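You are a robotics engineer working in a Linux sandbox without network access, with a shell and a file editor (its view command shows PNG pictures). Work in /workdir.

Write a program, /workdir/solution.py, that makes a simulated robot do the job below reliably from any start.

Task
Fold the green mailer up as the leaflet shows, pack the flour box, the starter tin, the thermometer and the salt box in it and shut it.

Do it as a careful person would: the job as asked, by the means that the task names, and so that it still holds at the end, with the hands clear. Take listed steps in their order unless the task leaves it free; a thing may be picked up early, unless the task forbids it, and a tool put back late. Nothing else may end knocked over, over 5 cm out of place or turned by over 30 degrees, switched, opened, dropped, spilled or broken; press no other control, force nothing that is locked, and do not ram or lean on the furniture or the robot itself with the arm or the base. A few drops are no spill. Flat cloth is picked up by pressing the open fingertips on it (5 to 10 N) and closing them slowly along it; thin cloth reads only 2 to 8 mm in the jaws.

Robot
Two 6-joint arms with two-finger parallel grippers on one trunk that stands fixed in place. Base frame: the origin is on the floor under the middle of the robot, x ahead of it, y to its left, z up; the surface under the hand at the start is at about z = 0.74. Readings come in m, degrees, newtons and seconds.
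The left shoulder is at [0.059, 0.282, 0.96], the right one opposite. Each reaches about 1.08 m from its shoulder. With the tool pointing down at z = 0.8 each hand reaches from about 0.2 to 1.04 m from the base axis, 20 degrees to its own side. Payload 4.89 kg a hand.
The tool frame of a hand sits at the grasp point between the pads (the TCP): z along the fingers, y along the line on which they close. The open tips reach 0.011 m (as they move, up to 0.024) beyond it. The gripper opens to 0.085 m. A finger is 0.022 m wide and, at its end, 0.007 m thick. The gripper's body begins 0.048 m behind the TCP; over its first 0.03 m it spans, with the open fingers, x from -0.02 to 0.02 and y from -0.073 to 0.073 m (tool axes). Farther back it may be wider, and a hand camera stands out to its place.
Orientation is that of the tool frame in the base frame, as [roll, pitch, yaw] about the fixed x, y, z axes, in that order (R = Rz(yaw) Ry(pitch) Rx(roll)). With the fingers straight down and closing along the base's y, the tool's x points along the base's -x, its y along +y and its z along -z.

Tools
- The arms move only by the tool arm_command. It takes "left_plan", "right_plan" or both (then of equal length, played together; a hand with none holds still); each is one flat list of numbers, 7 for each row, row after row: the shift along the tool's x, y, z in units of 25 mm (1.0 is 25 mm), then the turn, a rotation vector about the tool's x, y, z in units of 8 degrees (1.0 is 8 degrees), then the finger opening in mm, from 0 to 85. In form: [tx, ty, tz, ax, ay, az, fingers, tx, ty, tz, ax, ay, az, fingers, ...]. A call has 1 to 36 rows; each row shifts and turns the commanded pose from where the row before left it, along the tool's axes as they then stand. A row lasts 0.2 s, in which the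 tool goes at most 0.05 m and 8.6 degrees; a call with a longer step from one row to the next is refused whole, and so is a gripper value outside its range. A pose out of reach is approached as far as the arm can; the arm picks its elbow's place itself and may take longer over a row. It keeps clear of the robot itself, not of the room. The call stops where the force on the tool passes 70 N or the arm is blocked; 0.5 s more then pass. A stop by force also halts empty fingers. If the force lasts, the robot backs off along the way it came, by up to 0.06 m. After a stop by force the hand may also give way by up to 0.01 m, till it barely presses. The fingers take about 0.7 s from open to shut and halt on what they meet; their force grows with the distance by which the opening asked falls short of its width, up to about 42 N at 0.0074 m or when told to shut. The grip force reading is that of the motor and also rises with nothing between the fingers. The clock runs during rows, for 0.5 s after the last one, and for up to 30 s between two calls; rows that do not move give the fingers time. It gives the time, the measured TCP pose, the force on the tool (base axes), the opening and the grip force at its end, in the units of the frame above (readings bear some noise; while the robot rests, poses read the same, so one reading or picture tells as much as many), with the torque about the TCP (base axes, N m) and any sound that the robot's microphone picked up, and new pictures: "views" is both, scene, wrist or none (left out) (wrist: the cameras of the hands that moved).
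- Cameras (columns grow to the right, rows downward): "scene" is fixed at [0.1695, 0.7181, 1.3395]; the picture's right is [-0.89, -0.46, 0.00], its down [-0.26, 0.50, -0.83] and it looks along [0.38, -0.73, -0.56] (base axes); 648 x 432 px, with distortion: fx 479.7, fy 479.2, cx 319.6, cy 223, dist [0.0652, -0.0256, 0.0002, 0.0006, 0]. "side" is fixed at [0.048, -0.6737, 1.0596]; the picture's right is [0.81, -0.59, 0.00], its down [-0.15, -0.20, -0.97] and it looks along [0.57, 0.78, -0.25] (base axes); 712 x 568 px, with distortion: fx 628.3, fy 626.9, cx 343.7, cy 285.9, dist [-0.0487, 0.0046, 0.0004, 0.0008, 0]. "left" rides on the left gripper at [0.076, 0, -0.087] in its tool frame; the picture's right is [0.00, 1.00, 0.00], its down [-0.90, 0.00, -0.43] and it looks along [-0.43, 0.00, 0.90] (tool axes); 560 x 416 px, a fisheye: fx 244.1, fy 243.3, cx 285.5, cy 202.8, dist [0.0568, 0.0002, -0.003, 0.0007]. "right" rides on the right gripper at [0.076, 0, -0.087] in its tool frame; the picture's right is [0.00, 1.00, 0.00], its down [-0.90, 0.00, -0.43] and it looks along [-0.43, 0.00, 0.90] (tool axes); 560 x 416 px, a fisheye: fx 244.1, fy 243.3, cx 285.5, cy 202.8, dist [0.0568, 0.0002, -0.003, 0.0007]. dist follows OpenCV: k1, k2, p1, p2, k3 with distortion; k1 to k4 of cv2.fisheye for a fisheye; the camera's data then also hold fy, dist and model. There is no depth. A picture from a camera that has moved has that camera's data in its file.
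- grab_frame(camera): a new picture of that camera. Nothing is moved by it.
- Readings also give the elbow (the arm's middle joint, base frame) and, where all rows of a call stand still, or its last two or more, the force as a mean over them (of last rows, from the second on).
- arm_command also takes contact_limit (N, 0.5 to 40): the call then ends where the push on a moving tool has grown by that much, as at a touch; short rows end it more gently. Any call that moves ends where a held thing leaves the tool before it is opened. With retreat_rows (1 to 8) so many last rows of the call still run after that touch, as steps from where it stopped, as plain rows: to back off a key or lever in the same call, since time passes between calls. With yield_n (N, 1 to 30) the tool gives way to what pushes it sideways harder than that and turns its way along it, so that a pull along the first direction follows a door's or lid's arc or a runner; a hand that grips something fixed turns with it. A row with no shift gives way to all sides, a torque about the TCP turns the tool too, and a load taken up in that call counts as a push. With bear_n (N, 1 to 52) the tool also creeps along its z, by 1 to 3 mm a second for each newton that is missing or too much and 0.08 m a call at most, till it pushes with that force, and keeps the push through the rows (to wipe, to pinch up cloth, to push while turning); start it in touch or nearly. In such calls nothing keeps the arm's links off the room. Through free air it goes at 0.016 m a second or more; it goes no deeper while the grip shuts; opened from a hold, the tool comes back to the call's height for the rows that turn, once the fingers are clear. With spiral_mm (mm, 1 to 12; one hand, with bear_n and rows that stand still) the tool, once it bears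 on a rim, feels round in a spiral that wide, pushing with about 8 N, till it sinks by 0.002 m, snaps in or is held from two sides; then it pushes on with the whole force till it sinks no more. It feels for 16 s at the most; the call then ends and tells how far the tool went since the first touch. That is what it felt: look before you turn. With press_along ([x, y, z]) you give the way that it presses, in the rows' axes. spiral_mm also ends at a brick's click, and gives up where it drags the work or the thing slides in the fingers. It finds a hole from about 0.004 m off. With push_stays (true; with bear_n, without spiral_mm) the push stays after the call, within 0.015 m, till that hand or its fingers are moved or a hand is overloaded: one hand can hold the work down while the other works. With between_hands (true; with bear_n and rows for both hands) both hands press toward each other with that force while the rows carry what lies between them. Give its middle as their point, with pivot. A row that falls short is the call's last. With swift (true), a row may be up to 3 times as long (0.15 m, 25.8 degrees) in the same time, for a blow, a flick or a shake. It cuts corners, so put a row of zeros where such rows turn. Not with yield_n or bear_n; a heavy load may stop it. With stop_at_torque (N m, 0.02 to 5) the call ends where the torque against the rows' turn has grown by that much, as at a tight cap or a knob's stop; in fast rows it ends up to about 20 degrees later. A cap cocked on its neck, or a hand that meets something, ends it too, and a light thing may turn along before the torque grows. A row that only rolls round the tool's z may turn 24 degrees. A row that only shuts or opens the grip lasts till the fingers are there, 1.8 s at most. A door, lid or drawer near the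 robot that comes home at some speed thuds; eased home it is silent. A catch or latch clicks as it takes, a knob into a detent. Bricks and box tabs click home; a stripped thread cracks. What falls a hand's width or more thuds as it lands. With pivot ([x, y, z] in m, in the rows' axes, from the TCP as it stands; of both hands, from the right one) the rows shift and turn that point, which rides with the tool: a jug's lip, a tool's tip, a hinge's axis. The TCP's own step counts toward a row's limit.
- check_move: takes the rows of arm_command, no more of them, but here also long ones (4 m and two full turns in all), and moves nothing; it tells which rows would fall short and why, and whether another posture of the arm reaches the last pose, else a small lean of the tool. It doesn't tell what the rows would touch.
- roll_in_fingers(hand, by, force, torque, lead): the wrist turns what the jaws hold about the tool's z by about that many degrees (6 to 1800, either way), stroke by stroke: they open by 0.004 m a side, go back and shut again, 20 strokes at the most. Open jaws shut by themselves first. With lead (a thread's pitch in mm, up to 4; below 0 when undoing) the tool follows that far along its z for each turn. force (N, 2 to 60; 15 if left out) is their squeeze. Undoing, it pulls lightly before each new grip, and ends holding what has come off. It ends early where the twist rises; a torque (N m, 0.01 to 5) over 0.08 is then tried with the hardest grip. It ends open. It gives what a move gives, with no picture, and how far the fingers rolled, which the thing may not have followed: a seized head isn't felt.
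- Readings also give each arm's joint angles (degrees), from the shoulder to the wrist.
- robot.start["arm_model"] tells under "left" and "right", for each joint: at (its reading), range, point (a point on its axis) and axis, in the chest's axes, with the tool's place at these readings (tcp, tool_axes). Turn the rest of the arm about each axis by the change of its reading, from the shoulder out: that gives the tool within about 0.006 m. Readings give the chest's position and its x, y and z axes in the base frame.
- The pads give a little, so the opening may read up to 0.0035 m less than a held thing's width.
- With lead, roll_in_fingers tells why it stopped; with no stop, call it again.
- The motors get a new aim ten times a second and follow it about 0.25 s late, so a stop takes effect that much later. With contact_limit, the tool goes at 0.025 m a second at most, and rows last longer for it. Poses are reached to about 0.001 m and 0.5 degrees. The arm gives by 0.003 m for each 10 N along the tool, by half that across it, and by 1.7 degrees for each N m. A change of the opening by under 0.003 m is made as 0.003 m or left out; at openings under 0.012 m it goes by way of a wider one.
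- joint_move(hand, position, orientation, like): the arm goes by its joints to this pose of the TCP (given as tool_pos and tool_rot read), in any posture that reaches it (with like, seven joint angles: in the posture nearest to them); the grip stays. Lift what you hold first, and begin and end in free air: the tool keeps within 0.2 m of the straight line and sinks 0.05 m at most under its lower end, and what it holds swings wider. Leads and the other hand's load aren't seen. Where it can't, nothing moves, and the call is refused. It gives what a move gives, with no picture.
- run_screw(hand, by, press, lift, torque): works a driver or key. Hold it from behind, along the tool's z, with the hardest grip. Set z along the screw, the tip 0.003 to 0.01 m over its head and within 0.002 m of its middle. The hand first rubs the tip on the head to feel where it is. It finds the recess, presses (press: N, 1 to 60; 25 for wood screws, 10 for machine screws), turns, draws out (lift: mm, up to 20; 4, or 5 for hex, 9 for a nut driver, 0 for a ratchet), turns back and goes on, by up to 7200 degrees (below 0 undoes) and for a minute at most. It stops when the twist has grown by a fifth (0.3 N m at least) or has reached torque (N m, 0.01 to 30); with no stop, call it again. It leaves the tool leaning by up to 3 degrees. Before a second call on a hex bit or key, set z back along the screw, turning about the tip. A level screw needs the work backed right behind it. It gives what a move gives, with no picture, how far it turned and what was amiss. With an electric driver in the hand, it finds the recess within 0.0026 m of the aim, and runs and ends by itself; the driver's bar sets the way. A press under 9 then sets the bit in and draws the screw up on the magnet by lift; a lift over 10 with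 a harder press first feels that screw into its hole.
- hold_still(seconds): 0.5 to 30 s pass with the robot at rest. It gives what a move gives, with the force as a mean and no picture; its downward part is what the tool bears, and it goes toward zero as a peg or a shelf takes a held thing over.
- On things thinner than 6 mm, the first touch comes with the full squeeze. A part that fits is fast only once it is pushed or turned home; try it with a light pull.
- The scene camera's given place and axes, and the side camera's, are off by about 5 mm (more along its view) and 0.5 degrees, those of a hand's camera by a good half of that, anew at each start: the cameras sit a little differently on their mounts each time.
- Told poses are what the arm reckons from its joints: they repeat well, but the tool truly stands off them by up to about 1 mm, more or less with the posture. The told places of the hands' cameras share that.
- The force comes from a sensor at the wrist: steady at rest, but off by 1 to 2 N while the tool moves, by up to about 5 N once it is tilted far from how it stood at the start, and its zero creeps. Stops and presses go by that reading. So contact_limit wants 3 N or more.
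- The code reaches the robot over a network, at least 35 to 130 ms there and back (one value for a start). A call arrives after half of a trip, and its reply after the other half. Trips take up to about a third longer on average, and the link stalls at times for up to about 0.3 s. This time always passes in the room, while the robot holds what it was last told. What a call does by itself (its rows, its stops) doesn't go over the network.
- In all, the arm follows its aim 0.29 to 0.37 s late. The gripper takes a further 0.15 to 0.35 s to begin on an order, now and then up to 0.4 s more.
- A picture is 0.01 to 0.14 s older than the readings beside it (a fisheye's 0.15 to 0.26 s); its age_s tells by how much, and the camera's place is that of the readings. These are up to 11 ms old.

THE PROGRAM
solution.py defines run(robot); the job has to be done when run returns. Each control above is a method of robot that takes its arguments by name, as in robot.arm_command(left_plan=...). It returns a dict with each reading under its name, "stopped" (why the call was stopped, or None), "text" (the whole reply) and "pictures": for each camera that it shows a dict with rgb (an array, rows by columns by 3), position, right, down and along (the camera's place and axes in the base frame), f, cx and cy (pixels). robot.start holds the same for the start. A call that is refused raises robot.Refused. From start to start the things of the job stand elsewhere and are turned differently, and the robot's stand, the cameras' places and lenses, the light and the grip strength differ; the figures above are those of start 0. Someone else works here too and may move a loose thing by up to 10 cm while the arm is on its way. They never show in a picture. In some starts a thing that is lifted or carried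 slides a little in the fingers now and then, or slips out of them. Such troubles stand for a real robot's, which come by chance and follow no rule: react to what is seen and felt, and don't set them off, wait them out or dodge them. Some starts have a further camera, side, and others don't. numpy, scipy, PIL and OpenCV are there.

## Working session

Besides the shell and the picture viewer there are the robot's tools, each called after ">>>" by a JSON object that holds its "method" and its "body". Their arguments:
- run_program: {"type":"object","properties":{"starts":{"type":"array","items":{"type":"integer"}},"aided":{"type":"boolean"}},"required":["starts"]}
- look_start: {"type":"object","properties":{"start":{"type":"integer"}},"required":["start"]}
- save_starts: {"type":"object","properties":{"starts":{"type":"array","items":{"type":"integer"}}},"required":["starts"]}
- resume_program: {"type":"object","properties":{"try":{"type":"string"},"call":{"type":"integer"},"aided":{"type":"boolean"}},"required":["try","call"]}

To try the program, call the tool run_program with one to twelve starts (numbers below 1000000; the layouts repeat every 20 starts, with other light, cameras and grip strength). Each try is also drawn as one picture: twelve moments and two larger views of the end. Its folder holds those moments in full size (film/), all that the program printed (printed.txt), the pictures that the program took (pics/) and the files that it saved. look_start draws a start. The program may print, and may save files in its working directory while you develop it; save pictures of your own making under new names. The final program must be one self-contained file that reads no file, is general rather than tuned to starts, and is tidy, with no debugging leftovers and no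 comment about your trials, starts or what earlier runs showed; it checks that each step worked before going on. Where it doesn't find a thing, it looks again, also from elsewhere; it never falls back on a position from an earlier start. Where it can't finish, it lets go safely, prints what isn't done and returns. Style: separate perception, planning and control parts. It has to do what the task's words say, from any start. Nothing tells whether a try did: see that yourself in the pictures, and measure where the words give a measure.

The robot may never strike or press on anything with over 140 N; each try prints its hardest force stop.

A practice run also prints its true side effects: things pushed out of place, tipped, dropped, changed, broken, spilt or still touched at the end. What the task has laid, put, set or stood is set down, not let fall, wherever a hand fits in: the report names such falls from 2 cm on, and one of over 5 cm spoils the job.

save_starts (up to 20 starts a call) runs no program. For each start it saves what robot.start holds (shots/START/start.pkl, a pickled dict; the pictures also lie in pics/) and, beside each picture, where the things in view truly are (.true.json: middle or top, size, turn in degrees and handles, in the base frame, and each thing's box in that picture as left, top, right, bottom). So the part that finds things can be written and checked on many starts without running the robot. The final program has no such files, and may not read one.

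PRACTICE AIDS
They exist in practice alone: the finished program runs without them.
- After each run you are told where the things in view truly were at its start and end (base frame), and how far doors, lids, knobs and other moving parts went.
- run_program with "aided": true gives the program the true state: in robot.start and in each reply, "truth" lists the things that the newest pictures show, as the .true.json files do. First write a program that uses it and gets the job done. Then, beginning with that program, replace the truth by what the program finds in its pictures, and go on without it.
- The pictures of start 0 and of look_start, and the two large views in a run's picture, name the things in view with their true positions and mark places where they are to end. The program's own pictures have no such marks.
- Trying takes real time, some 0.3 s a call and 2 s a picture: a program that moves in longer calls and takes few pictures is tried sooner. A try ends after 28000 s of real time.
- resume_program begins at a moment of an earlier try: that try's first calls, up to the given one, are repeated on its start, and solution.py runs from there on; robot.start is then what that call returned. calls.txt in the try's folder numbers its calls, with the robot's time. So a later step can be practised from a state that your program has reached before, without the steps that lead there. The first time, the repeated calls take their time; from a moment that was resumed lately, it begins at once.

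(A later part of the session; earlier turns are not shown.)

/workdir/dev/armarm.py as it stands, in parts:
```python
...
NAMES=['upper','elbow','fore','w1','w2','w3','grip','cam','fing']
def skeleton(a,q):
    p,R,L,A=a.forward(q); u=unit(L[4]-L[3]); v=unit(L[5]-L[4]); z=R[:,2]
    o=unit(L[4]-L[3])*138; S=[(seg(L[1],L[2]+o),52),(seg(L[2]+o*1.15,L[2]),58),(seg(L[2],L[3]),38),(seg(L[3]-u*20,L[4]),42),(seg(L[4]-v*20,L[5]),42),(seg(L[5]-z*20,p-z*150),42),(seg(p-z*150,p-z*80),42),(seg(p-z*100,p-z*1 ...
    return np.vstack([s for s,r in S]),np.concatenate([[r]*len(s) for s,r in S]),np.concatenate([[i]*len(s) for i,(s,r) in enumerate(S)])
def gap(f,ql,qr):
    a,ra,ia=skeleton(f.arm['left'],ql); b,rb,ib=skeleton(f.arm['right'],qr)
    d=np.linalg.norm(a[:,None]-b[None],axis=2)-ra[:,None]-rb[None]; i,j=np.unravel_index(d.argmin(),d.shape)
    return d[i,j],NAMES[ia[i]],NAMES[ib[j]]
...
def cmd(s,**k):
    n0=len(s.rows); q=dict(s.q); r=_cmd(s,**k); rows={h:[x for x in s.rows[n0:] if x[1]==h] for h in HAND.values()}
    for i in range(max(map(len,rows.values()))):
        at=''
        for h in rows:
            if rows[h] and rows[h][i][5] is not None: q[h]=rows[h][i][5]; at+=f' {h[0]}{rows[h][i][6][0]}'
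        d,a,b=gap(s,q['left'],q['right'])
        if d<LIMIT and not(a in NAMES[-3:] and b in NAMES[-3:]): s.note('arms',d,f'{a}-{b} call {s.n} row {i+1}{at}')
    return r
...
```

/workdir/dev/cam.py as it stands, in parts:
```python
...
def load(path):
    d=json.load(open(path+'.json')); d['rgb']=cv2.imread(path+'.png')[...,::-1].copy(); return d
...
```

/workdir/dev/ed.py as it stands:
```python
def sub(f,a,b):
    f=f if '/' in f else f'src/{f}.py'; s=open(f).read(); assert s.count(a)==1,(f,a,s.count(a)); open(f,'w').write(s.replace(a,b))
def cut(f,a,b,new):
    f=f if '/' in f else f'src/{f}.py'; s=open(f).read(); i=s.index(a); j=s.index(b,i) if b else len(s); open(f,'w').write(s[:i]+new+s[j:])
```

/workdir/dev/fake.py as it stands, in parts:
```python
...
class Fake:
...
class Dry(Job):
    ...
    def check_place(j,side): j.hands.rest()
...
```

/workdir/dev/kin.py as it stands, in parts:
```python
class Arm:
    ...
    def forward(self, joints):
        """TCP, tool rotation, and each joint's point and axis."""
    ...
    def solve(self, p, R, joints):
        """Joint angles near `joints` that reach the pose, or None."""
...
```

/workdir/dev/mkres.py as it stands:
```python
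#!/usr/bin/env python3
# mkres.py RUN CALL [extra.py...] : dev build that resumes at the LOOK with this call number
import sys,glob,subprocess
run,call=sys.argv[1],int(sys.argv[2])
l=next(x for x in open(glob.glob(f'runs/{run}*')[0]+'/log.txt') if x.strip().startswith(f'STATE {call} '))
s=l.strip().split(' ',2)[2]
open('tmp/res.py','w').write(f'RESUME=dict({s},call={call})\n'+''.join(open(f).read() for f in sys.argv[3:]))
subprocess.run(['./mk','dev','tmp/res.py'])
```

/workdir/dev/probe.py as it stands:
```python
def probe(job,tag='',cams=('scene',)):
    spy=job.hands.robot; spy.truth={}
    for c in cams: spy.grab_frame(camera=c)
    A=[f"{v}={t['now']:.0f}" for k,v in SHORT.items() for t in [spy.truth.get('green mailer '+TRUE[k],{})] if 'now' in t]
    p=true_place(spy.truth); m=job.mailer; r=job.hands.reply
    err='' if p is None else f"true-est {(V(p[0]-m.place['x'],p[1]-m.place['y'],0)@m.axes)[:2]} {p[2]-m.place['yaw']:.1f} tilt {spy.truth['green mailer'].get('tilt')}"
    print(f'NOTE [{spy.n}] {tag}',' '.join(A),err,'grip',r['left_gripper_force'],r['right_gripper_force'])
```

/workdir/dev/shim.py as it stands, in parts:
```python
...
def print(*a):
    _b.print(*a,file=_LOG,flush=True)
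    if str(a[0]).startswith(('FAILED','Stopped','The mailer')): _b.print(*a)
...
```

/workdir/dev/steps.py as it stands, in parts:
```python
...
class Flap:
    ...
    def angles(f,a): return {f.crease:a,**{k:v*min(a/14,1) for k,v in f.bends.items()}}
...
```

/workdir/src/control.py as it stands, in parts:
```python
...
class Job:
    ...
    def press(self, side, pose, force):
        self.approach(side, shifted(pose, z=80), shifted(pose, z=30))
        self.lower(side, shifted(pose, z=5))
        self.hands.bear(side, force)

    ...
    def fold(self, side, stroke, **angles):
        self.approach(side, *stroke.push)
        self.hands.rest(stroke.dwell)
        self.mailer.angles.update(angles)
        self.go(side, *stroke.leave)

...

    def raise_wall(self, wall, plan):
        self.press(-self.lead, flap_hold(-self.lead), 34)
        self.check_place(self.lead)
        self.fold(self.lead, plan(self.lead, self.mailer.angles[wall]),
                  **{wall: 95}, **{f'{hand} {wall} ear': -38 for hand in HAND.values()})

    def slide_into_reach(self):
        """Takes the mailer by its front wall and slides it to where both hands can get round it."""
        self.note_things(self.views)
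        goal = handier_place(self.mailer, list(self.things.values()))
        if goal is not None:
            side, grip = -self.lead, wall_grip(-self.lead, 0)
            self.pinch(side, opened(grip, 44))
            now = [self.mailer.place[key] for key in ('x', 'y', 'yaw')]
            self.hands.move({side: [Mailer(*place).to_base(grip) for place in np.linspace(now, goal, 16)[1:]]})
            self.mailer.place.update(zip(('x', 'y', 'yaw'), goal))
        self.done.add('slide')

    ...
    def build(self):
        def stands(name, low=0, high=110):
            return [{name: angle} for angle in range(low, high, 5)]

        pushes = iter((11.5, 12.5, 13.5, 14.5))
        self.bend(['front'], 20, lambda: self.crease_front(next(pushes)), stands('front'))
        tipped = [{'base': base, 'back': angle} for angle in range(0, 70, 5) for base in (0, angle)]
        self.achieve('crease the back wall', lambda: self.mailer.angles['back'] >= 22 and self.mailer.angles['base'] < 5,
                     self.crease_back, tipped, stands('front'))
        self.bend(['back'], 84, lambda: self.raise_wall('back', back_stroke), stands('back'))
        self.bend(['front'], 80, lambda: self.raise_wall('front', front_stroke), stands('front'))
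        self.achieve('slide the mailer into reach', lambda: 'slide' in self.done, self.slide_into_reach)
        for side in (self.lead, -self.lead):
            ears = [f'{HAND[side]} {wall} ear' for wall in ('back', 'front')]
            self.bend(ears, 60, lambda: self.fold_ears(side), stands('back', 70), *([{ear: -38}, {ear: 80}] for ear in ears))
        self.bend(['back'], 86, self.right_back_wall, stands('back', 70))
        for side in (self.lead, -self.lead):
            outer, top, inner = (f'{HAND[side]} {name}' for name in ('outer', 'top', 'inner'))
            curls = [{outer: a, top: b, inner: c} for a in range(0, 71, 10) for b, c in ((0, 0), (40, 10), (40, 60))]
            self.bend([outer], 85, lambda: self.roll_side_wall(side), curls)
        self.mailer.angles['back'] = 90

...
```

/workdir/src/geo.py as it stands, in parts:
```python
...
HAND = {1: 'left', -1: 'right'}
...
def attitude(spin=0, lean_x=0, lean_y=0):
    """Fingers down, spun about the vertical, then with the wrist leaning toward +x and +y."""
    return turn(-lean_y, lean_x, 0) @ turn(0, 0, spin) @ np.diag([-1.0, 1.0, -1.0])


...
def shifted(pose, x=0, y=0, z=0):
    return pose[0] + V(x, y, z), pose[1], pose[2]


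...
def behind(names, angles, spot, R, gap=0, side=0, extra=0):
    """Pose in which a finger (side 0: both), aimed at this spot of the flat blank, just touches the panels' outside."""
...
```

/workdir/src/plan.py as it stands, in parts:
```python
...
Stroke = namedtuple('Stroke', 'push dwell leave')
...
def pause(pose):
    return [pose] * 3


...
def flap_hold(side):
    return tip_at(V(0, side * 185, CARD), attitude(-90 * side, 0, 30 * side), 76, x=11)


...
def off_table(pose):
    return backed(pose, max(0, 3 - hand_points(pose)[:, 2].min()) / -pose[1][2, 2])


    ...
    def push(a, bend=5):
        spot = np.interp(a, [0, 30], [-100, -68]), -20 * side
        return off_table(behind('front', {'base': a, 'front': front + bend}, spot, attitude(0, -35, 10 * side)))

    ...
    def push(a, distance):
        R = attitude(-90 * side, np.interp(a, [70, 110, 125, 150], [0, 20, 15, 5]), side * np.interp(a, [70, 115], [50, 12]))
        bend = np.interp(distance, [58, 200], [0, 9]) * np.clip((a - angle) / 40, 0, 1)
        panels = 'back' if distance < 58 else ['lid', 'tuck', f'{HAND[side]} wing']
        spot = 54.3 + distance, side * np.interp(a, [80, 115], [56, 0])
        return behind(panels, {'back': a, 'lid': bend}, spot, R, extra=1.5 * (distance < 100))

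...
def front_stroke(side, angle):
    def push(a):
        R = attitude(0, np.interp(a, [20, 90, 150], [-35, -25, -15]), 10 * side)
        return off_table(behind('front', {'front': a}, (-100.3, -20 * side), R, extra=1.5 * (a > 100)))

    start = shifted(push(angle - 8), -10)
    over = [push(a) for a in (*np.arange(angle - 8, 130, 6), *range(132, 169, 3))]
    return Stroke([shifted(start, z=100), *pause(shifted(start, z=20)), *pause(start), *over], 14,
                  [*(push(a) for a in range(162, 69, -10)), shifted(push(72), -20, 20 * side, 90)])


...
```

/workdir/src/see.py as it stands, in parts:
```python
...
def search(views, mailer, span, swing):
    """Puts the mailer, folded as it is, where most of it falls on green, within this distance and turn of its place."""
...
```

>>> {"method": "resume_program", "body": {"try": "052_start17", "call": 80, "aided": true}}

```text
start 17: the program ran to its end; ended at 180 s after 37 calls; force stops 0; side effects: none; picture: runs/053_start17/film.png
truly, at the start (base frame, m): green mailer middle [0.584, -0.083, 0.741], turned -56.0 degrees; flour box middle [0.76, 0.234, 0.748], turned 91.0 degrees; green mailer inside top [0.588, -0.081, 0.743], turned -56.0 degrees; starter tin middle [0.545, 0.413, 0.749], turned -149.0 degrees; thermometer middle [0.519, -0.391, 0.748], turned 59.0 degrees; salt box middle [0.799, -0.161, 0.748], turned -126.0 degrees; warmer lid middle [0.737, 0.48, 0.755], turned -90.0 degrees; post cap middle [0.467, 0.454, 0.746], turned -90.0 degrees; green mailer left lid wing middle [0.663, 0.094, 0.741], turned to 0.0 degrees (shut 90.0, open 0.0); top frame middle [0.592, 0.535, 0.744], turned -90.0 degrees; letter o block middle [0.622, -0.465, 0.753], turned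 -170.0 degrees; post cap middle [0.467, 0.506, 0.746], turned -90.0 degrees; green mailer left back ear middle [0.588, 0.056, 0.741], turned to 0.0 degrees (shut 90.0, open 0.0); letter h block middle [0.552, -0.475, 0.753], turned -87.0 degrees; green mailer right inner wall middle [0.689, -0.238, 0.741], turned to 0.0 degrees (shut 90.0, open 0.0); rye starter jar middle [0.737, 0.59, 0.778], turned -90.0 degrees
truly, at the end (base frame, m): green mailer middle [0.585, -0.085, 0.741], turned -55.0 degrees; flour box middle [0.76, 0.234, 0.748], turned 91.0 degrees; green mailer inside top [0.589, -0.083, 0.743], turned -55.0 degrees; starter tin middle [0.545, 0.413, 0.749], turned -149.0 degrees; thermometer middle [0.519, -0.391, 0.748], turned 59.0 degrees; salt box middle [0.799, -0.161, 0.748], turned -126.0 degrees; green mailer left lid wing middle [0.557, 0.021, 0.851], turned to 0.3 degrees (shut 90.0, open 0.0); green mailer right lid wing middle [0.676, -0.148, 0.851], turned to 0.1 degrees (shut 90.0, open 0.0); green mailer tuck flap middle [0.606, -0.071, 0.927], turned to 1.3 degrees (shut 90.0, open 0.0); green mailer left back ear middle [0.577, 0.04, 0.771], turned to -41.0 degrees (shut 90.0, open 0.0); green mailer left inner wall middle [0.478, 0.067, 0.742], turned to -0.0 degrees (shut 90.0, open 0.0); green mailer right front ear middle [0.589, -0.222, 0.758], turned to 0.0 degrees (shut 90.0, open 0.0); green mailer lid middle [0.616, -0.064, 0.851], turned to 1.1 degrees (shut 90.0, open 0.0); green mailer left wall top middle [0.496, 0.041, 0.742], turned to -0.0 degrees (shut 90.0, open 0.0); green mailer right inner wall middle [0.693, -0.238, 0.741], turned to 0.5 degrees (shut 90.0, open 0.0); green mailer right wall top middle [0.675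, -0.212, 0.742], turned to -0.6 degrees (shut 90.0, open 0.0)
truly, parts that move: green mailer left lid wing turns from 90 (shut) to 0 (open) degrees: 0 at the start, 0 to 0.3 on the way, 0.3 at the end; green mailer left back ear turns from 90 (shut) to 0 (open) degrees: 0 at the start, -73.6 to 0.2 on the way, -41 at the end; green mailer right inner wall turns from 90 (shut) to 0 (open) degrees: 0 at the start, 0 to 0.9 on the way, 0.5 at the end; green mailer left inner wall turns from 90 (shut) to 0 (open) degrees: 0 at the start, 0 to 0 on the way, -0 at the end; green mailer left wall top turns from 90 (shut) to 0 (open) degrees: 0 at the start, 0 to 0 on the way, -0 at the end; green mailer right wall top turns from 90 (shut) to 0 (open) degrees: 0 at the start, -0.7 to 0 on the way, -0.6 at the end; green mailer left outer wall turns from 90 (shut) to 0 (open) degrees: -0 at the start, -0 to 1.9 on the way, 0.7 at the end; green mailer right front ear turns from 90 (shut) to 0 (open) degrees: -0 at the start, -0 to -0 on the way, 0 at the end
Stopped: end. Not done: fold it up, pack it, shut it.
```

```bash
cd /workdir && grep NOTE runs/053_start17/log.txt | cut -c1-260
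```

```text
NOTE joints [15.9, 9.3, 0.0, 101.4, 101.4, 78.4, 50.2] [-3.8, 45.7, 0.0, 84.5, 110.0, 67.3, -133.3]
NOTE -35 10 190 40 17 every row is in reach
NOTE -35 10 190 -15 20 left hand would fall short: row 17, 18, 19, 20 (row 17: the arm would meet the other arm; short by 0.011 m and 2.0 degrees; no clear posture reaches the last pose from here; it does with the tool turned by [-10.0, -8.0, -9.0] degrees abo
NOTE -35 10 90 40 20 every row is in reach
NOTE -35 10 90 -15 22 every row is in reach
NOTE -35 25 190 40 17 every row is in reach
NOTE -35 25 190 -15 20 every row is in reach
NOTE -35 25 90 40 20 every row is in reach
NOTE -35 25 90 -15 22 every row is in reach
NOTE -25 10 190 40 17 every row is in reach
NOTE -25 10 190 -15 20 left hand would fall short: row 18, 19, 20 (row 18: the arm would meet the other arm; short by 0.006 m and 1.0 degrees; no clear posture reaches the last pose from here; it does with the tool turned by [-11.0, -8.0, -6.0] degrees about t
NOTE -25 10 90 40 20 every row is in reach
NOTE -25 10 90 -15 22 every row is in reach
NOTE -25 25 190 40 17 every row is in reach
NOTE -25 25 190 -15 20 every row is in reach
NOTE -25 25 90 40 20 every row is in reach
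NOTE -25 25 90 -15 22 every row is in reach
NOTE -15 10 190 40 17 every row is in reach
NOTE -15 10 190 -15 20 left hand would fall short: row 20 (row 20: the arm would meet the other arm; short by 0.01 m and 1.0 degrees; no clear posture reaches the last pose from here; it does with the tool turned by [-12.0, -9.0, -4.0] degrees about the base a
NOTE -15 10 90 40 20 every row is in reach
NOTE -15 10 90 -15 22 every row is in reach
NOTE -15 25 190 40 17 every row is in reach
NOTE -15 25 190 -15 20 every row is in reach
NOTE -15 25 90 40 20 every row is in reach
NOTE -15 25 90 -15 22 every row is in reach
```

```bash
cd /workdir && cat > tmp/cal.py <<'EOF'
import pickle,re,sys
exec(open('dev/armarm.py').read().split("if __name__=='__main__':\n    LIMIT")[0])
out,rep=pickle.load(open('runs/053_start17/probe.pkl','rb'))
f=Fake(17,0); L,Rr=f.arm['left'],f.arm['right']
qr=np.array(rep['right_joint angles'])[Rr.used]; ql=np.array(rep['left_joint angles'])[L.used]
print(Rr.forward(qr)[2], rep['right_elbow'])
for path,t in out:
    m=re.search(r'row (\d+)',t) if 'short' in t else None
    q=ql; G=[]
    for P in path:
        q=L.solve(*P[:2],q); G.append(gap(f,q,qr))
    k=int(m[1])-1 if m else None
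    print('fail' if m else 'ok  ', (round(G[k-1][0]),round(G[k][0]),G[k][1:]) if m else [round(min(G)[0]),min(G)[1:]], L.forward(q)[2][4:].tolist() if 0 else '')
EOF
python3 tmp/cal.py
```

```text
[[  60. -420.  960.]
 [  69. -282.  960.]
 [ 364. -433. 1257.]
 [ 663. -453. 1004.]
 [ 671. -326. 1004.]
 [ 736. -292.  883.]] [0.364, -0.433, 1.2569]
ok   [90, ('w3', 'upper')] 
fail (118, 103, ('w2', 'upper')) 
ok   [119, ('w2', 'upper')] 
ok   [92, ('w2', 'upper')] 
ok   [109, ('w3', 'upper')] 
ok   [95, ('w3', 'upper')] 
ok   [159, ('w2', 'upper')] 
ok   [135, ('w2', 'upper')] 
ok   [103, ('w3', 'upper')] 
fail (118, 106, ('w2', 'upper')) 
ok   [138, ('w2', 'upper')] 
ok   [111, ('w2', 'upper')] 
ok   [124, ('w3', 'upper')] 
ok   [107, ('w3', 'upper')] 
ok   [172, ('w3', 'upper')] 
ok   [153, ('w2', 'upper')] 
ok   [121, ('w3', 'upper')] 
fail (110, 99, ('w2', 'upper')) 
ok   [160, ('w2', 'upper')] 
ok   [134, ('w2', 'upper')] 
ok   [138, ('cam', 'upper')] 
ok   [124, ('w3', 'upper')] 
ok   [188, ('w3', 'upper')] 
ok   [174, ('w2', 'upper')] 
```

```bash
cd /workdir && cat >> tmp/cal.py <<'EOF'
def pairs(ql,qr):
    a,ra,ia=skeleton(L,ql); b,rb,ib=skeleton(Rr,qr)
    d=np.linalg.norm(a[:,None]-b[None],axis=2)-ra[:,None]-rb[None]
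    return np.array([[d[ia==i][:,ib==j].min() for j in range(len(NAMES))] for i in range(len(NAMES))])
ok,bad=[],[]
for path,t in out:
    m=re.search(r'row (\d+)',t) if 'short' in t else None; k=int(m[1])-1 if m else 99
    q=ql
    for i,P in enumerate(path):
        q=L.solve(*P[:2],q)
        if i<=k: (ok if i<k else bad).append(pairs(q,qr))
        if i==k: print(L.forward(q)[2][2:].tolist(),q)
ok,bad=np.array(ok),np.array(bad)
print(NAMES); print(ok.min(0)); print(bad.max(0)); print(bad.min(0))
EOF
python3 tmp/cal.py | tail -34 | cut -c1-330
```

```text
ok   [124, ('w3', 'upper')] 
ok   [188, ('w3', 'upper')] 
ok   [174, ('w2', 'upper')] 
[[193.1076780017288, 248.36065835357292, 1325.1682865126309], [410.5361277840942, -14.139807020396802, 1131.566130265117], [312.6560127567035, -95.19314182045296, 1131.5660087013046], [420.9802023657092, -155.60393369657595, 1063.6736220113964]] [ 50.  31.  89. 131. 117.  83.]
[[198.6785325740832, 249.91477335758313, 1323.8206646072708], [425.6144672658701, -11.020119493940513, 1139.22249766586], [329.71305766352987, -94.40524788185553, 1139.222374666097], [432.03165635936966, -160.0868577591832, 1067.0434270093026]] [ 49.  31.  87. 130. 110.  83.]
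[[209.04973586833592, 240.89349525382775, 1315.2903831046187], [441.2401711158169, -21.71207081580141, 1139.821472898751], [346.0244528503037, -105.87932689063473, 1139.8213469292634], [441.8823357360518, -178.21547712895688, 1065.1774077422062]] [ 49.  33.  83. 128. 104.  83.]
['upper', 'elbow', 'fore', 'w1', 'w2', 'w3', 'grip', 'cam', 'fing']
[[319. 339. 491. 648. 638. 728. 728. 742. 735.]
 [308. 333. 482. 615. 607. 685. 685. 700. 701.]
 [194. 194. 332. 294. 291. 343. 334. 349. 338.]
 [ 96. 116. 277. 286. 284. 333. 323. 339. 330.]
 [ 90. 110. 213. 192. 190. 243. 236. 250. 233.]
 [ 90. 112. 209. 193. 190. 247. 241. 255. 238.]
 [100. 123. 212. 180. 177. 217. 198. 216. 191.]
 [130. 170. 222. 200. 195. 238. 223. 240. 217.]
 [185. 203. 205. 149. 146. 191. 173. 190. 163.]]
[[411. 416. 569. 731. 721. 812. 812. 827. 820.]
 [399. 408. 558. 714. 705. 784. 784. 800. 803.]
 [218. 197. 355. 346. 339. 415. 415. 431. 435.]
 [111. 127. 283. 342. 335. 408. 408. 425. 430.]
 [106. 118. 226. 225. 217. 304. 304. 321. 315.]
 [112. 114. 220. 228. 220. 309. 309. 327. 321.]
 [121. 124. 224. 202. 198. 262. 260. 274. 265.]
 [145. 184. 248. 222. 217. 289. 288. 302. 294.]
 [211. 215. 227. 169. 166. 232. 231. 246. 239.]]
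[[392. 396. 550. 708. 698. 788. 788. 804. 799.]
 [379. 387. 538. 695. 686. 765. 765. 780. 784.]
 [212. 191. 344. 325. 318. 394. 395. 413. 421.]
 [103. 107. 265. 320. 312. 389. 389. 408. 417.]
 [ 99. 103. 201. 196. 188. 279. 280. 299. 295.]
 [109. 107. 196. 199. 191. 285. 285. 306. 301.]
 [118. 118. 199. 173. 169. 239. 237. 252. 242.]
 [131. 171. 213. 193. 188. 265. 265. 281. 273.]
 [208. 213. 195. 143. 139. 212. 212. 229. 220.]]
```

```bash
cd /workdir && cat dev/ed.py && python3 - <<'EOF'
s=open('dev/armarm.py').read()
s=s.replace("d=np.linalg.norm(a[:,None]-b[None],axis=2)-ra[:,None]-rb[None]; i,j","d=np.linalg.norm(a[:,None]-b[None],axis=2)-ra[:,None]-rb[None]-np.where((ia[:,None]==1)|(ib[None]==1),115,np.where((ia[:,None]==0)|(ib[None]==0),85,np.where((ia[:,None]>5)&(ib[None]>5),-100,20))); i,j")
s=s.replace("if d<LIMIT and not(a in NAMES[-3:] and b in NAMES[-3:]):","if d<LIMIT:")
open('dev/armarm.py','w').write(s)
EOF
cat > aa <<'EOF'
#!/bin/bash
(python3 dev/armarm.py $1 0 1 2 3 4 5 6 7 8 9 > tmp/f0.txt 2>&1 &  python3 dev/armarm.py $1 10 11 12 13 14 15 16 17 18 19 > tmp/f1.txt 2>&1; wait); cat tmp/f0.txt tmp/f1.txt | cut -c1-110
EOF
chmod +x aa; ./aa 60
```

```text
def sub(f,a,b):
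    f=f if '/' in f else f'src/{f}.py'; s=open(f).read(); assert s.count(a)==1,(f,a,s.count(a)); open(f,'w').write(s.replace(a,b))
def cut(f,a,b,new):
    f=f if '/' in f else f'src/{f}.py'; s=open(f).read(); i=s.index(a); j=s.index(b,i) if b else len(s); open(f,'w').write(s[:i]+new+s[j:])
0 [0.557, -0.039] -22 (617,1,-0)
     crease_front 11.5 13 w2-cam call 16 row 6 l[-121.    1.   22.]
     crease_back 41 fing-w2 call 29 row 4 l[ 49. -16. 143.]
     crease_lid 35 w2-fing call 258 row 18 r[-34.  -8. 186.]
     tuck_in 50 w2-fing call 270 row 20 r[-51.  -8. 117.]
1 [0.541, -0.031] 35 (556,-11,6)
     crease_front 11.5 13 cam-w2 call 16 row 6 r[-121.   -1.   22.]
     crease_back 51 w2-fing call 29 row 4 r[ 49.  16. 143.]
     raise_wall front 13 w2-upper call 57 row 8 l[-134.  -14.  190.]
     crease_lid 35 fing-w2 call 258 row 18 l[-34.   8. 186.]
     tuck_in 50 fing-w2 call 270 row 20 l[-51.   8. 117.]
2 [0.611, -0.046] 23 (596,-6,0)
     crease_front 11.5 13 cam-w2 call 16 row 6 r[-121.   -1.   22.]
     crease_back 45 w2-fing call 29 row 4 r[ 49.  16. 143.]
     raise_wall front 46 w3-elbow call 57 row 8 l[-134.  -14.  190.]
     crease_lid 35 fing-w2 call 258 row 18 l[-34.   8. 186.]
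     tuck_in 50 fing-w2 call 270 row 20 l[-51.   8. 117.]
3 [0.565, 0.069] -14 (595,29,-0)
     crease_front 11.5 13 w2-cam call 16 row 6 l[-121.    1.   22.]
     crease_back 42 fing-w2 call 29 row 5 l[ 49. -16. 143.]
     crease_lid 35 w2-fing call 258 row 18 r[-34.  -8. 186.]
     tuck_in 50 w2-fing call 270 row 20 r[-51.  -8. 117.]
4 [0.588, 0.01] 18 (603,10,0)
     crease_front 11.5 13 cam-w2 call 16 row 6 r[-121.   -1.   22.]
     crease_back 40 w2-fing call 29 row 4 r[ 49.  16. 143.]
     crease_lid 35 fing-w2 call 258 row 18 l[-34.   8. 186.]
     tuck_in 50 fing-w2 call 270 row 20 l[-51.   8. 117.]
5 [0.472, -0.103] -30 (577,-83,-0)
     crease_front 11.5 13 w2-cam call 16 row 6 l[-121.    1.   22.]
     crease_back 42 fing-w2 call 29 row 4 l[ 49. -16. 143.]
     crease_lid 35 w2-fing call 258 row 19 r[-45.  -8. 176.]
     tuck_in 50 w2-fing call 270 row 20 r[-51.  -8. 117.]
6 [0.443, 0.016] 4 (548,36,4)
     crease_front 11.5 13 cam-w2 call 16 row 6 r[-121.   -1.   22.]
     crease_back 37 w2-fing call 29 row 5 r[ 49.  16. 143.]
     crease_lid 35 fing-w2 call 258 row 18 l[-34.   8. 186.]
     tuck_in 50 fing-w2 call 270 row 20 l[-51.   8. 117.]
7 [0.63, -0.059] 33 (585,-19,0)
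     crease_front 11.5 13 cam-w2 call 16 row 6 r[-121.   -1.   22.]
     crease_back 50 w2-fing call 29 row 4 r[ 49.  16. 143.]
     raise_wall front -10 w3-elbow call 57 row 8 l[-134.  -14.  190.]
     crease_lid 35 fing-w2 call 258 row 18 l[-34.   8. 186.]
     tuck_in 50 fing-w2 call 270 row 20 l[-51.   8. 117.]
8 [0.596, 0.07] -4 (596,70,-4)
     crease_front 11.5 13 w2-cam call 16 row 6 l[-121.    1.   22.]
     crease_back 38 fing-w2 call 29 row 5 l[ 49. -16. 143.]
     crease_lid 35 w2-fing call 251 row 19 r[-45.  -8. 176.]
     tuck_in 50 w2-fing call 263 row 20 r[-51.  -8. 117.]
9 [0.635, 0.044] -17 (605,4,-3)
     crease_front 11.5 13 w2-cam call 16 row 6 l[-121.    1.   22.]
     crease_back 41 fing-w2 call 29 row 4 l[ 49. -16. 143.]
     crease_lid 35 w2-fing call 258 row 18 r[-34.  -8. 186.]
     tuck_in 50 w2-fing call 270 row 20 r[-51.  -8. 117.]
10 [0.537, -0.067] -8 (597,-7,-0)
     crease_front 11.5 13 w2-cam call 16 row 6 l[-121.    1.   22.]
     crease_back 36 fing-w2 call 29 row 5 l[ 49. -16. 143.]
     crease_lid 35 w2-fing call 258 row 18 r[-34.  -8. 186.]
     tuck_in 50 w2-fing call 270 row 16 r[-51.  -8. 117.]
11 [0.54, 0.008] 19 (600,8,0)
     crease_front 11.5 13 cam-w2 call 16 row 6 r[-121.   -1.   22.]
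     crease_back 41 w2-fing call 29 row 4 r[ 49.  16. 143.]
     crease_lid 35 fing-w2 call 258 row 18 l[-34.   8. 186.]
     tuck_in 50 fing-w2 call 270 row 16 l[-51.   8. 117.]
12 [0.458, 0.007] -4 (563,27,-0)
     crease_front 11.5 13 w2-cam call 16 row 6 l[-121.    1.   22.]
     crease_back 37 fing-w2 call 29 row 5 l[ 49. -16. 143.]
     crease_lid 35 w2-fing call 258 row 18 r[-34.  -8. 186.]
     tuck_in 50 w2-fing call 270 row 20 r[-51.  -8. 117.]
13 [0.477, 0.023] -1 (582,3,-0)
     crease_front 11.5 13 w2-cam call 16 row 6 l[-121.    1.   22.]
     crease_back 37 fing-w2 call 29 row 5 l[ 49. -16. 143.]
     crease_lid 35 w2-fing call 258 row 18 r[-34.  -8. 186.]
     tuck_in 50 w2-fing call 270 row 20 r[-51.  -8. 117.]
14 [0.577, 0.071] -10 (577,11,-0)
     crease_front 11.5 13 w2-cam call 16 row 6 l[-121.    1.   22.]
     crease_back 40 fing-w2 call 29 row 5 l[ 49. -16. 143.]
     crease_lid 35 w2-fing call 258 row 18 r[-34.  -8. 186.]
     tuck_in 50 w2-fing call 270 row 20 r[-51.  -8. 117.]
15 [0.578, 0.039] -29 (593,39,-0)
     crease_front 11.5 13 w2-cam call 16 row 6 l[-121.    1.   22.]
     crease_back 48 fing-w2 call 29 row 4 l[ 49. -16. 143.]
     raise_wall front 33 elbow-w3 call 57 row 8 r[-134.   14.  190.]
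     crease_lid 35 w2-fing call 258 row 18 r[-34.  -8. 186.]
     tuck_in 50 w2-fing call 270 row 20 r[-51.  -8. 117.]
16 [0.692, -0.007] -31 (662,-47,-10)
     crease_front 11.5 13 w2-cam call 16 row 6 l[-121.    1.   22.]
     crease_back 46 fing-w2 call 29 row 4 l[ 49. -16. 143.]
     raise_wall front -6 elbow-w3 call 57 row 8 r[-134.   14.  190.]
     crease_lid 35 w2-fing call 258 row 18 r[-34.  -8. 186.]
     tuck_in 50 w2-fing call 270 row 20 r[-51.  -8. 117.]
17 [0.584, -0.083] 34 (584,-3,6)
     crease_front 11.5 13 cam-w2 call 16 row 6 r[-121.   -1.   22.]
     crease_back 53 w2-fing call 29 row 4 r[ 49.  16. 143.]
     raise_wall front -13 w2-upper call 57 row 8 l[-134.  -14.  190.]
     crease_lid 35 fing-w2 call 258 row 18 l[-34.   8. 186.]
     tuck_in 50 fing-w2 call 270 row 20 l[-51.   8. 117.]
18 [0.577, -0.027] 42 (607,-7,0)
     crease_front 11.5 13 cam-w2 call 16 row 6 r[-121.   -1.   22.]
     crease_back 54 w2-fing call 29 row 4 r[ 49.  16. 143.]
     raise_wall front -24 w2-elbow call 57 row 8 l[-134.  -14.  190.]
     crease_lid 35 fing-w2 call 258 row 18 l[-34.   8. 186.]
     tuck_in 50 fing-w2 call 270 row 20 l[-51.   8. 117.]
19 [0.503, 0.104] -12 (593,84,-0)
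     crease_front 11.5 13 w2-cam call 16 row 6 l[-121.    1.   22.]
     crease_back 43 fing-w2 call 29 row 5 l[ 49. -16. 143.]
     raise_wall front 24 upper-w3 call 57 row 8 r[-134.   14.  190.]
     crease_lid 35 w2-fing call 258 row 18 r[-34.  -8. 186.]
     tuck_in 50 w2-fing call 270 row 20 r[-51.  -8. 117.]
```

```bash
cd /workdir && cp -r src old/src_052 && python3 - <<'EOF'
exec(open('dev/ed.py').read())
cut('control',"    def raise_wall(","    def slide_into_reach",'''    def raise_wall(self, wall, side, plan):
        self.press(-side, flap_hold(-side), 34)
        self.check_place(side)
        self.fold(side, plan(side, self.mailer.angles[wall]), **{wall: 95}, **{f'{hand} {wall} ear': -38 for hand in HAND.values()})

''')
sub('control',"self.raise_wall('back', back_stroke)","self.raise_wall('back', self.lead, back_stroke)")
sub('control',"self.raise_wall('front', front_stroke)","self.raise_wall('front', -self.lead, front_stroke)")
EOF
./aa 60 | grep "^[0-9]\|raise"; ./dry
```

```text
0 [0.557, -0.039] -22 (617,1,-0)
1 [0.541, -0.031] 35 (556,-11,6)
2 [0.611, -0.046] 23 (596,-6,0)
3 [0.565, 0.069] -14 (595,29,-0)
4 [0.588, 0.01] 18 (603,10,0)
5 [0.472, -0.103] -30 (577,-83,-0)
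6 [0.443, 0.016] 4 (548,36,4)
7 [0.63, -0.059] 33 (585,-19,0)
8 [0.596, 0.07] -4 (596,70,-4)
9 [0.635, 0.044] -17 (605,4,-3)
10 [0.537, -0.067] -8 (597,-7,-0)
11 [0.54, 0.008] 19 (600,8,0)
12 [0.458, 0.007] -4 (563,27,-0)
13 [0.477, 0.023] -1 (582,3,-0)
14 [0.577, 0.071] -10 (577,11,-0)
15 [0.578, 0.039] -29 (593,39,-0)
16 [0.692, -0.007] -31 (662,-47,-10)
17 [0.584, -0.083] 34 (584,-3,6)
18 [0.577, -0.027] 42 (607,-7,0)
19 [0.503, 0.104] -12 (593,84,-0)
0 [0.557, -0.039] -22.0 (617,1,-0)
1 [0.541, -0.031] 35.0 (556,-11,6)
     pack flour box clear 77 way [-115.  -14.] at [ 86. 245.   0.]
2 [0.611, -0.046] 23.0 (596,-6,0)
3 [0.565, 0.069] -14.0 (595,29,-0)
4 [0.588, 0.01] 18.0 (603,10,0)
5 [0.472, -0.103] -30.0 (577,-83,-0)
     raise_wall front 1 r body -30 0 [   0. -200.   63.]
     raise_wall front 1 r ik 1 j3 [   0. -200.   63.]
6 [0.443, 0.016] 4.0 (548,36,4)
     fold_ears l body 24 0 [-120.  166.   63.]
     pack salt box clear 4 way [  5. -14.] at [ 100. -195.    0.]
7 [0.63, -0.059] 33.0 (585,-19,0)
8 [0.596, 0.07] -4.0 (596,70,-4)
9 [0.635, 0.044] -17.0 (605,4,-3)
10 [0.537, -0.067] -8.0 (597,-7,-0)
11 [0.54, 0.008] 19.0 (600,8,0)
12 [0.458, 0.007] -4.0 (563,27,-0)
     pack flour box clear 16 way [  8. -14.] at [118. 184.   0.]
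13 [0.477, 0.023] -1.0 (582,3,-0)
     pack starter tin l body 8 0 [-208.  279.   26.]
     pack salt box clear 247 way [-14.   0.] at [-205. -374.    0.]
14 [0.577, 0.071] -10.0 (577,11,-0)
     pack salt box clear 23 way [  3. -14.] at [ 136. -173.    0.]
15 [0.578, 0.039] -29.0 (593,39,-0)
16 [0.692, -0.007] -31.0 (662,-47,-10)
17 [0.584, -0.083] 34.0 (584,-3,6)
18 [0.577, -0.027] 42.0 (607,-7,0)
19 [0.503, 0.104] -12.0 (593,84,-0)
```

```bash
cd /workdir && python3 - <<'EOF'
exec(open('dev/ed.py').read())
sub('control',"self.raise_wall('front', -self.lead, front_stroke)","self.raise_wall('front', self.lead, front_stroke)")
sub('plan',"""        R = attitude(0, np.interp(a, [20, 90, 150], [-35, -25, -15]), 10 * side)
        return off_table(behind('front', {'front': a}""","""        R = attitude(0, np.interp(a, [20, 90, 150], [-35, -25, -15]), side * np.interp(a, [30, 110], [20, 10]))
        return off_table(behind('front', {'front': a}""")
sub('plan',"""    return Stroke([shifted(start, z=100), *pause(shifted(start, z=20)), *pause(start), *over], 14,""",
"""    return Stroke([shifted(start, 0, 90 * side, 100), *pause(shifted(start, z=20)), *pause(start), *over], 14,""")
sub('plan',"shifted(push(72), -20, 20 * side, 90)])","shifted(push(72), -20, 20 * side, 40), shifted(push(72), -20, 80 * side, 90)])")
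EOF
./aa 70 | grep "^[0-9]\|raise"; ./dry | grep "^[0-9]\|raise"
```

```text
0 [0.557, -0.039] -22 (617,1,-0)
1 [0.541, -0.031] 35 (556,-11,6)
2 [0.611, -0.046] 23 (596,-6,0)
3 [0.565, 0.069] -14 (595,29,-0)
4 [0.588, 0.01] 18 (603,10,0)
5 [0.472, -0.103] -30 (577,-83,-0)
6 [0.443, 0.016] 4 (548,36,4)
7 [0.63, -0.059] 33 (585,-19,0)
     raise_wall front 1 55 w3-elbow call 57 row 7 l[-135.   82.  190.]
8 [0.596, 0.07] -4 (596,70,-4)
9 [0.635, 0.044] -17 (605,4,-3)
10 [0.537, -0.067] -8 (597,-7,-0)
11 [0.54, 0.008] 19 (600,8,0)
12 [0.458, 0.007] -4 (563,27,-0)
13 [0.477, 0.023] -1 (582,3,-0)
14 [0.577, 0.071] -10 (577,11,-0)
15 [0.578, 0.039] -29 (593,39,-0)
16 [0.692, -0.007] -31 (662,-47,-10)
     raise_wall front -1 67 elbow-w3 call 57 row 7 r[-135.  -82.  190.]
17 [0.584, -0.083] 34 (584,-3,6)
     raise_wall front 1 45 w3-upper call 57 row 7 l[-135.   82.  190.]
18 [0.577, -0.027] 42 (607,-7,0)
     raise_wall front 1 37 w3-elbow call 57 row 7 l[-135.   82.  190.]
19 [0.503, 0.104] -12 (593,84,-0)
0 [0.557, -0.039] -22.0 (617,1,-0)
1 [0.541, -0.031] 35.0 (556,-11,6)
2 [0.611, -0.046] 23.0 (596,-6,0)
3 [0.565, 0.069] -14.0 (595,29,-0)
4 [0.588, 0.01] 18.0 (603,10,0)
5 [0.472, -0.103] -30.0 (577,-83,-0)
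6 [0.443, 0.016] 4.0 (548,36,4)
     raise_wall front 1 l body 22 0 [-135.   82.  130.]
7 [0.63, -0.059] 33.0 (585,-19,0)
8 [0.596, 0.07] -4.0 (596,70,-4)
9 [0.635, 0.044] -17.0 (605,4,-3)
10 [0.537, -0.067] -8.0 (597,-7,-0)
11 [0.54, 0.008] 19.0 (600,8,0)
12 [0.458, 0.007] -4.0 (563,27,-0)
13 [0.477, 0.023] -1.0 (582,3,-0)
14 [0.577, 0.071] -10.0 (577,11,-0)
15 [0.578, 0.039] -29.0 (593,39,-0)
16 [0.692, -0.007] -31.0 (662,-47,-10)
17 [0.584, -0.083] 34.0 (584,-3,6)
18 [0.577, -0.027] 42.0 (607,-7,0)
19 [0.503, 0.104] -12.0 (593,84,-0)
```

```bash
cd /workdir && python3 dev/fake.py 18 17 | cut -c1-170 | grep "raise\|^17"; python3 dev/mkres.py 052_start17 80
```

```text
17 [0.584, -0.083] 34.0 (584,-3,6) t=644 calls=283
     raise_wall back 1 r right inner 5 call 41 row 1 [  -0. -183.   26.] by [  45. -185.    8.]
     raise_wall back 1 l tuck -1 call 44 row 28 [218.  75. 134.] by [218.  51. 129.]
     raise_wall front 1 r right inner 5 call 54 row 1 [  -0. -183.   26.] by [  45. -185.    8.]
     raise_wall front 1 l front 8 call 57 row 13 [-135.   -8.   50.] by [-112.  -10.   36.]
```

>>> {"method": "resume_program", "body": {"try": "052_start17", "call": 80, "aided": true}}

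```text
start 17: the program ran to its end; ended at 778 s after 300 calls; force stops 0; side effects: none; picture: runs/054_start17/film.png
truly, at the start (base frame, m): green mailer middle [0.584, -0.083, 0.741], turned -56.0 degrees; flour box middle [0.76, 0.234, 0.748], turned 91.0 degrees; green mailer inside top [0.588, -0.081, 0.743], turned -56.0 degrees; starter tin middle [0.545, 0.413, 0.749], turned -149.0 degrees; thermometer middle [0.519, -0.391, 0.748], turned 59.0 degrees; salt box middle [0.799, -0.161, 0.748], turned -126.0 degrees; warmer lid middle [0.737, 0.48, 0.755], turned -90.0 degrees; post cap middle [0.467, 0.454, 0.746], turned -90.0 degrees; green mailer left lid wing middle [0.663, 0.094, 0.741], turned to 0.0 degrees (shut 90.0, open 0.0); top frame middle [0.592, 0.535, 0.744], turned -90.0 degrees; letter o block middle [0.622, -0.465, 0.753], turned -170.0 degrees; post cap middle [0.467, 0.506, 0.746], turned -90.0 degrees; green mailer left back ear middle [0.588, 0.056, 0.741], turned to 0.0 degrees (shut 90.0, open 0.0); letter h block middle [0.552, -0.475, 0.753], turned -87.0 degrees; green mailer right inner wall middle [0.689, -0.238, 0.741], turned to 0.0 degrees (shut 90.0, open 0.0); rye starter jar middle [0.737, 0.59, 0.778], turned -90.0 degrees
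truly, at the end (base frame, m): green mailer middle [0.589, -0.001, 0.741], turned -88.0 degrees; flour box middle [0.589, 0.032, 0.751], turned 2.0 degrees; starter tin middle [0.59, 0.036, 0.769], turned -95.0 degrees; thermometer middle [0.59, -0.034, 0.751], turned 92.0 degrees; salt box middle [0.591, -0.035, 0.768], turned -178.0 degrees; green mailer left wall top middle [0.586, 0.089, 0.799], turned to 92.0 degrees (shut 90.0, open 0.0); green mailer right wall top middle [0.592, -0.092, 0.8], turned to 90.4 degrees (shut 90.0, open 0.0); green mailer left outer wall middle [0.586, 0.092, 0.771], turned to 89.5 degrees (shut 90.0, open 0.0); green mailer left back ear middle [0.616, 0.09, 0.769], turned to 89.5 degrees (shut 90.0, open 0.0); green mailer right outer wall middle [0.593, -0.095, 0.771], turned to 89.5 degrees (shut 90.0, open 0.0); green mailer left lid wing middle [0.588, 0.076, 0.777], turned to 103.2 degrees (shut 90.0, open 0.0); green mailer left inner wall middle [0.586, 0.085, 0.771], turned to 87.3 degrees (shut 90.0, open 0.0); green mailer right back ear middle [0.623, -0.09, 0.769], turned to 89.5 degrees (shut 90.0, open 0.0); green mailer right lid wing middle [0.593, -0.08, 0.777], turned to 100.1 degrees (shut 90.0, open 0.0); green mailer right inner wall middle [0.592, -0.088, 0.771], turned to 88.9 degrees (shut 90.0, open 0.0); green mailer left front ear middle [0.556, 0.088, 0.769], turned to 89.5 degrees (shut 90.0, open 0.0)
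truly, parts that move: green mailer left lid wing turns from 90 (shut) to 0 (open) degrees: 0 at the start, 0 to 172 on the way, 103.2 at the end; green mailer left back ear turns from 90 (shut) to 0 (open) degrees: 0 at the start, -41 to 149.7 on the way, 89.5 at the end; green mailer right inner wall turns from 90 (shut) to 0 (open) degrees: 0 at the start, 0 to 109.3 on the way, 88.9 at the end; green mailer right lid wing turns from 90 (shut) to 0 (open) degrees: 0.1 at the start, 0 to 167.8 on the way, 100.1 at the end; green mailer tuck flap turns from 90 (shut) to 0 (open) degrees: 1.3 at the start, 1 to 100.3 on the way, 88 at the end; green mailer left inner wall turns from 90 (shut) to 0 (open) degrees: -0 at the start, -0 to 110.4 on the way, 87.3 at the end; green mailer right front ear turns from 90 (shut) to 0 (open) degrees: 0 at the start, -68.1 to 145 on the way, 89.5 at the end; green mailer lid turns from 90 (shut) to 0 (open) degrees: 1.1 at the start, -4.9 to 91.5 on the way, 91.5 at the end
The mailer is folded, packed and shut.
```

```bash
cd /workdir && grep "^LOOK\|FAILED" runs/054_start17/log.txt | cut -c1-190; cat mk sm; python3 -m pyflakes --version 2>&1 | head -1
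```

```text
LOOK [84] t161 q [0.85] at 586.4 -86.4 35.7 err [ 0.3 -2. ] 0.7 | F=36 B=99 lbe=-38/-41 rbe=-38
LOOK [100] t209 q [0.74] at 592.7 -84.2 34.2 err [ 0.8 -2.1] 0.3 | F=94/95 B=98 lfe=-38/-38 lbe=-38/-41 rfe=-38/-38 rbe=-38/-41
LOOK [112] t233 q [0.8] at 591.8 -3.8 0.4 err [-0.2 -1.1] 0.4 | F=90/90 B=96/95 lfe=-38/-38 lbe=-38/-41 rfe=-38/-38 rbe=-38/-41
LOOK [130] t278 q [0.87] at 591.8 -3.2 0.8 err [-0.  -0.8] 0.5 | F=91/90 B=82/82 lfe=80/85 lbe=80/83 rfe=-38/-38 rbe=-38/-40
LOOK [148] t324 q [0.89] at 590.1 -3.4 1.2 err [-0. -1.] 0.4 | F=91/90 B=80/80 lfe=80/85 lbe=80/83 rfe=80/81 rbe=80/85
LOOK [163] t353 q [0.82] at 590.0 -3.5 1.6 err [-0.1 -1.5] 0.5 | F=91/90 B=93/92 lfe=80/85 lbe=80/83 rfe=80/81 rbe=80/85
LOOK [187] t410 q [0.79] at 591.5 -3.3 1.8 err [ 0.7 -1.2] 0.0 | F=90/90 B=90 lfe=90/90 lbe=90/90 lo=90/90 lt=90/93 li=90/86 rfe=80/80 rbe=80/84
LOOK [211] t467 q [0.8] at 591.5 -3.0 1.8 err [ 0.6 -1. ] 0.0 | F=90/90 B=90 lfe=90/90 lbe=90/90 lo=90/90 lt=90/93 li=90/87 rfe=90/90 rbe=90/90 ro=90/90 rt=90/91 ri=90/89
LOOK [238] t501 q [0.8] at 591.5 -3.2 1.8 err [ 0.7 -0.8] 0.1 | F=90/90 B=90/89 lfe=90/90 lbe=90/90 lo=90/90 lt=90/93 li=90/87 rfe=90 rbe=90/90 ro=90/90 rt=90/91 ri=90
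LOOK [261] t533 q [0.8] at 591.3 -3.2 1.7 err [ 0.6 -0.9] 0.0 | F=90 B=90 lfe=90 lbe=90/90 lo=90/90 lt=90/93 li=90/87 rfe=90 rbe=90/90 ro=90/90 rt=90/91 ri=90
LOOK [285] t562 q [0.76] at 591.1 -3.2 1.8 err [ 0.3 -1. ] 0.1 | F=92/90 B=90/89 lfe=90 lbe=90/90 lo=90/90 lt=90/93 li=90/87 rfe=90/90 rbe=90/90 ro=90/90 rt=90/91 ri=90/89
LOOK [311] t592 q [0.75] at 590.8 -3.4 1.8 err [ 0.1 -1.4] 0.1 | F=92 B=90 lfe=90 lbe=90/90 lo=90/90 lt=90/93 li=90/87 rfe=90 rbe=90/90 ro=90/90 rt=90/91 ri=90/89
LOOK [325] t640 q [0.77] at 588.0 -2.8 2.2 err [ 0.  -0.8] 0.2 | F=92/90 B=90/89 L=-2/-1 lfe=90/90 lbe=90/90 lo=90/90 lt=90/93 li=90 lw=106/103 rfe=90/90 rbe=90/90 ro=90/90 rt=90/90 ri=90/89
LOOK [339] t689 q [0.78] at 587.1 -2.4 2.5 err [-0.3 -0.6] 0.4 | F=93/90 B=90/89 L=-3/-1 lfe=90/90 lbe=90/90 lo=90/90 lt=90/92 li=90/87 lw=106/103 rfe=90/90 rbe=90/90 ro=90/90 rt=90/90 ri=90
LOOK [354] t722 q [0.84] at 588.1 -2.8 2.5 err [-0.2 -1.6] 0.4 | F=94/91 B=90/90 L=48/49 T=56/55 lfe=90 lbe=90/90 lo=90/90 lt=90/92 li=90/87 lw=106/103 rfe=90/90 rbe=90/90 ro=90/90 rt=90/90 
LOOK [369] t755 q [0.76] at 589.1 -2.7 2.6 err [ 0.  -1.4] 0.7 | F=92/90 B=90 L=72/74 T=103/100 lfe=90 lbe=90/90 lo=90/90 lt=90/92 li=90/87 lw=106/103 rfe=90/90 rbe=90/90 ro=90/90 rt=90/90 r
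LOOK [380] t778 q [0.84] at 589.7 -2.5 2.6 err [ 0.5 -1.3] 0.5 | F=90/90 B=90/90 L=90/92 T=90/88 lfe=90/90 lbe=90/90 lo=90/90 lt=90/92 li=90/87 lw=106/103 rfe=90 rbe=90/90 ro=90/90 rt=90/90 
#!/bin/bash
# ./mk : final program;  ./mk dev [extra.py] : with the logging shim
cd /workdir
cat src/geo.py src/see.py src/plan.py src/control.py > solution.py
if [ "$1" = dev ]; then cat dev/shim.py ${2:-/dev/null} >> solution.py; fi
python3 -m py_compile solution.py && rm -rf __pycache__
#!/usr/bin/env python3
# ./sm RUN : compact summary of every start of a run (anomalies only)
import sys,glob,re,collections
for d in sorted(glob.glob(f'runs/{sys.argv[1]}*')):
    L=[l.rstrip() for l in open(d+'/log.txt') if 'STATE' not in l]; out=[]; seen=collections.Counter(); E=[]; Q=[]; last=''; marks=[]
    for i,l in enumerate(L):
        if l.startswith('DO'):
            k=l.split('] ',1)[1]; seen[k]+=1; last=k
            if seen[k]>1:
                prev=next(x for x in L[i::-1] if x.startswith('LOOK')); out.append('  again '+l[3:]+' after: '+prev.split('|')[1][:150])
        elif l.startswith('LOOK'):
            e=re.search(r'err \[(.*?)\] (\S+)',l); q=eval(l.split(' q ')[1].split(' at')[0] or '[]'); Q+=q[-1:]
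            if len(q)>1: out.append('  relook '+l[:70])
            if e and len(Q)>2: E.append([*map(float,e[1].split()),float(e[2])])
            A=dict(re.findall(r'(\w+)=(\S+)',l.split('|')[1]))
            bad=[f'{k}={v}' for k,v in A.items() if '/' in v and abs(eval(v.replace('/','-(')+')'))>9]
            if bad: out.append(f"  off {l.split()[1]} {last}: {' '.join(bad)}")
            key={'crease_front':'F','crease_back':'B','raise_wall back':'B','raise_wall front':'F','right_back_wall':'B','roll_side_wall 1':'lt','roll_side_wall -1':'rt','fold_wing 1':'lw','fold_wing -1':'rw','crease_lid':'T','tuck_in':'L','press_lid_home':'L'}.get(last)
            if key: marks.append(key+A.get(key,'0'))
        elif l.startswith(('FAILED','Stopped','NOTE')) or ('heard' in l and 'click, click' not in l): out.append('  '+l.strip()[:200])
        elif l.startswith('   sight') and 'None true' in l and 'span (' not in l: out.append('  '+l.strip()[:120])
    mx=[max((e[i] for e in E),key=abs) for i in range(3)] if E else ''
    print(d.split('_')[1],'OK' if L[-1].startswith('The mailer') else 'NOT DONE',f'qmin {min(Q,default=0)} err {mx} clicks {sum(l.count("click") for l in L)}',' '.join(marks)); print(*out,sep='\n') if out else 0
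python3.13: No module named pyflakes
```

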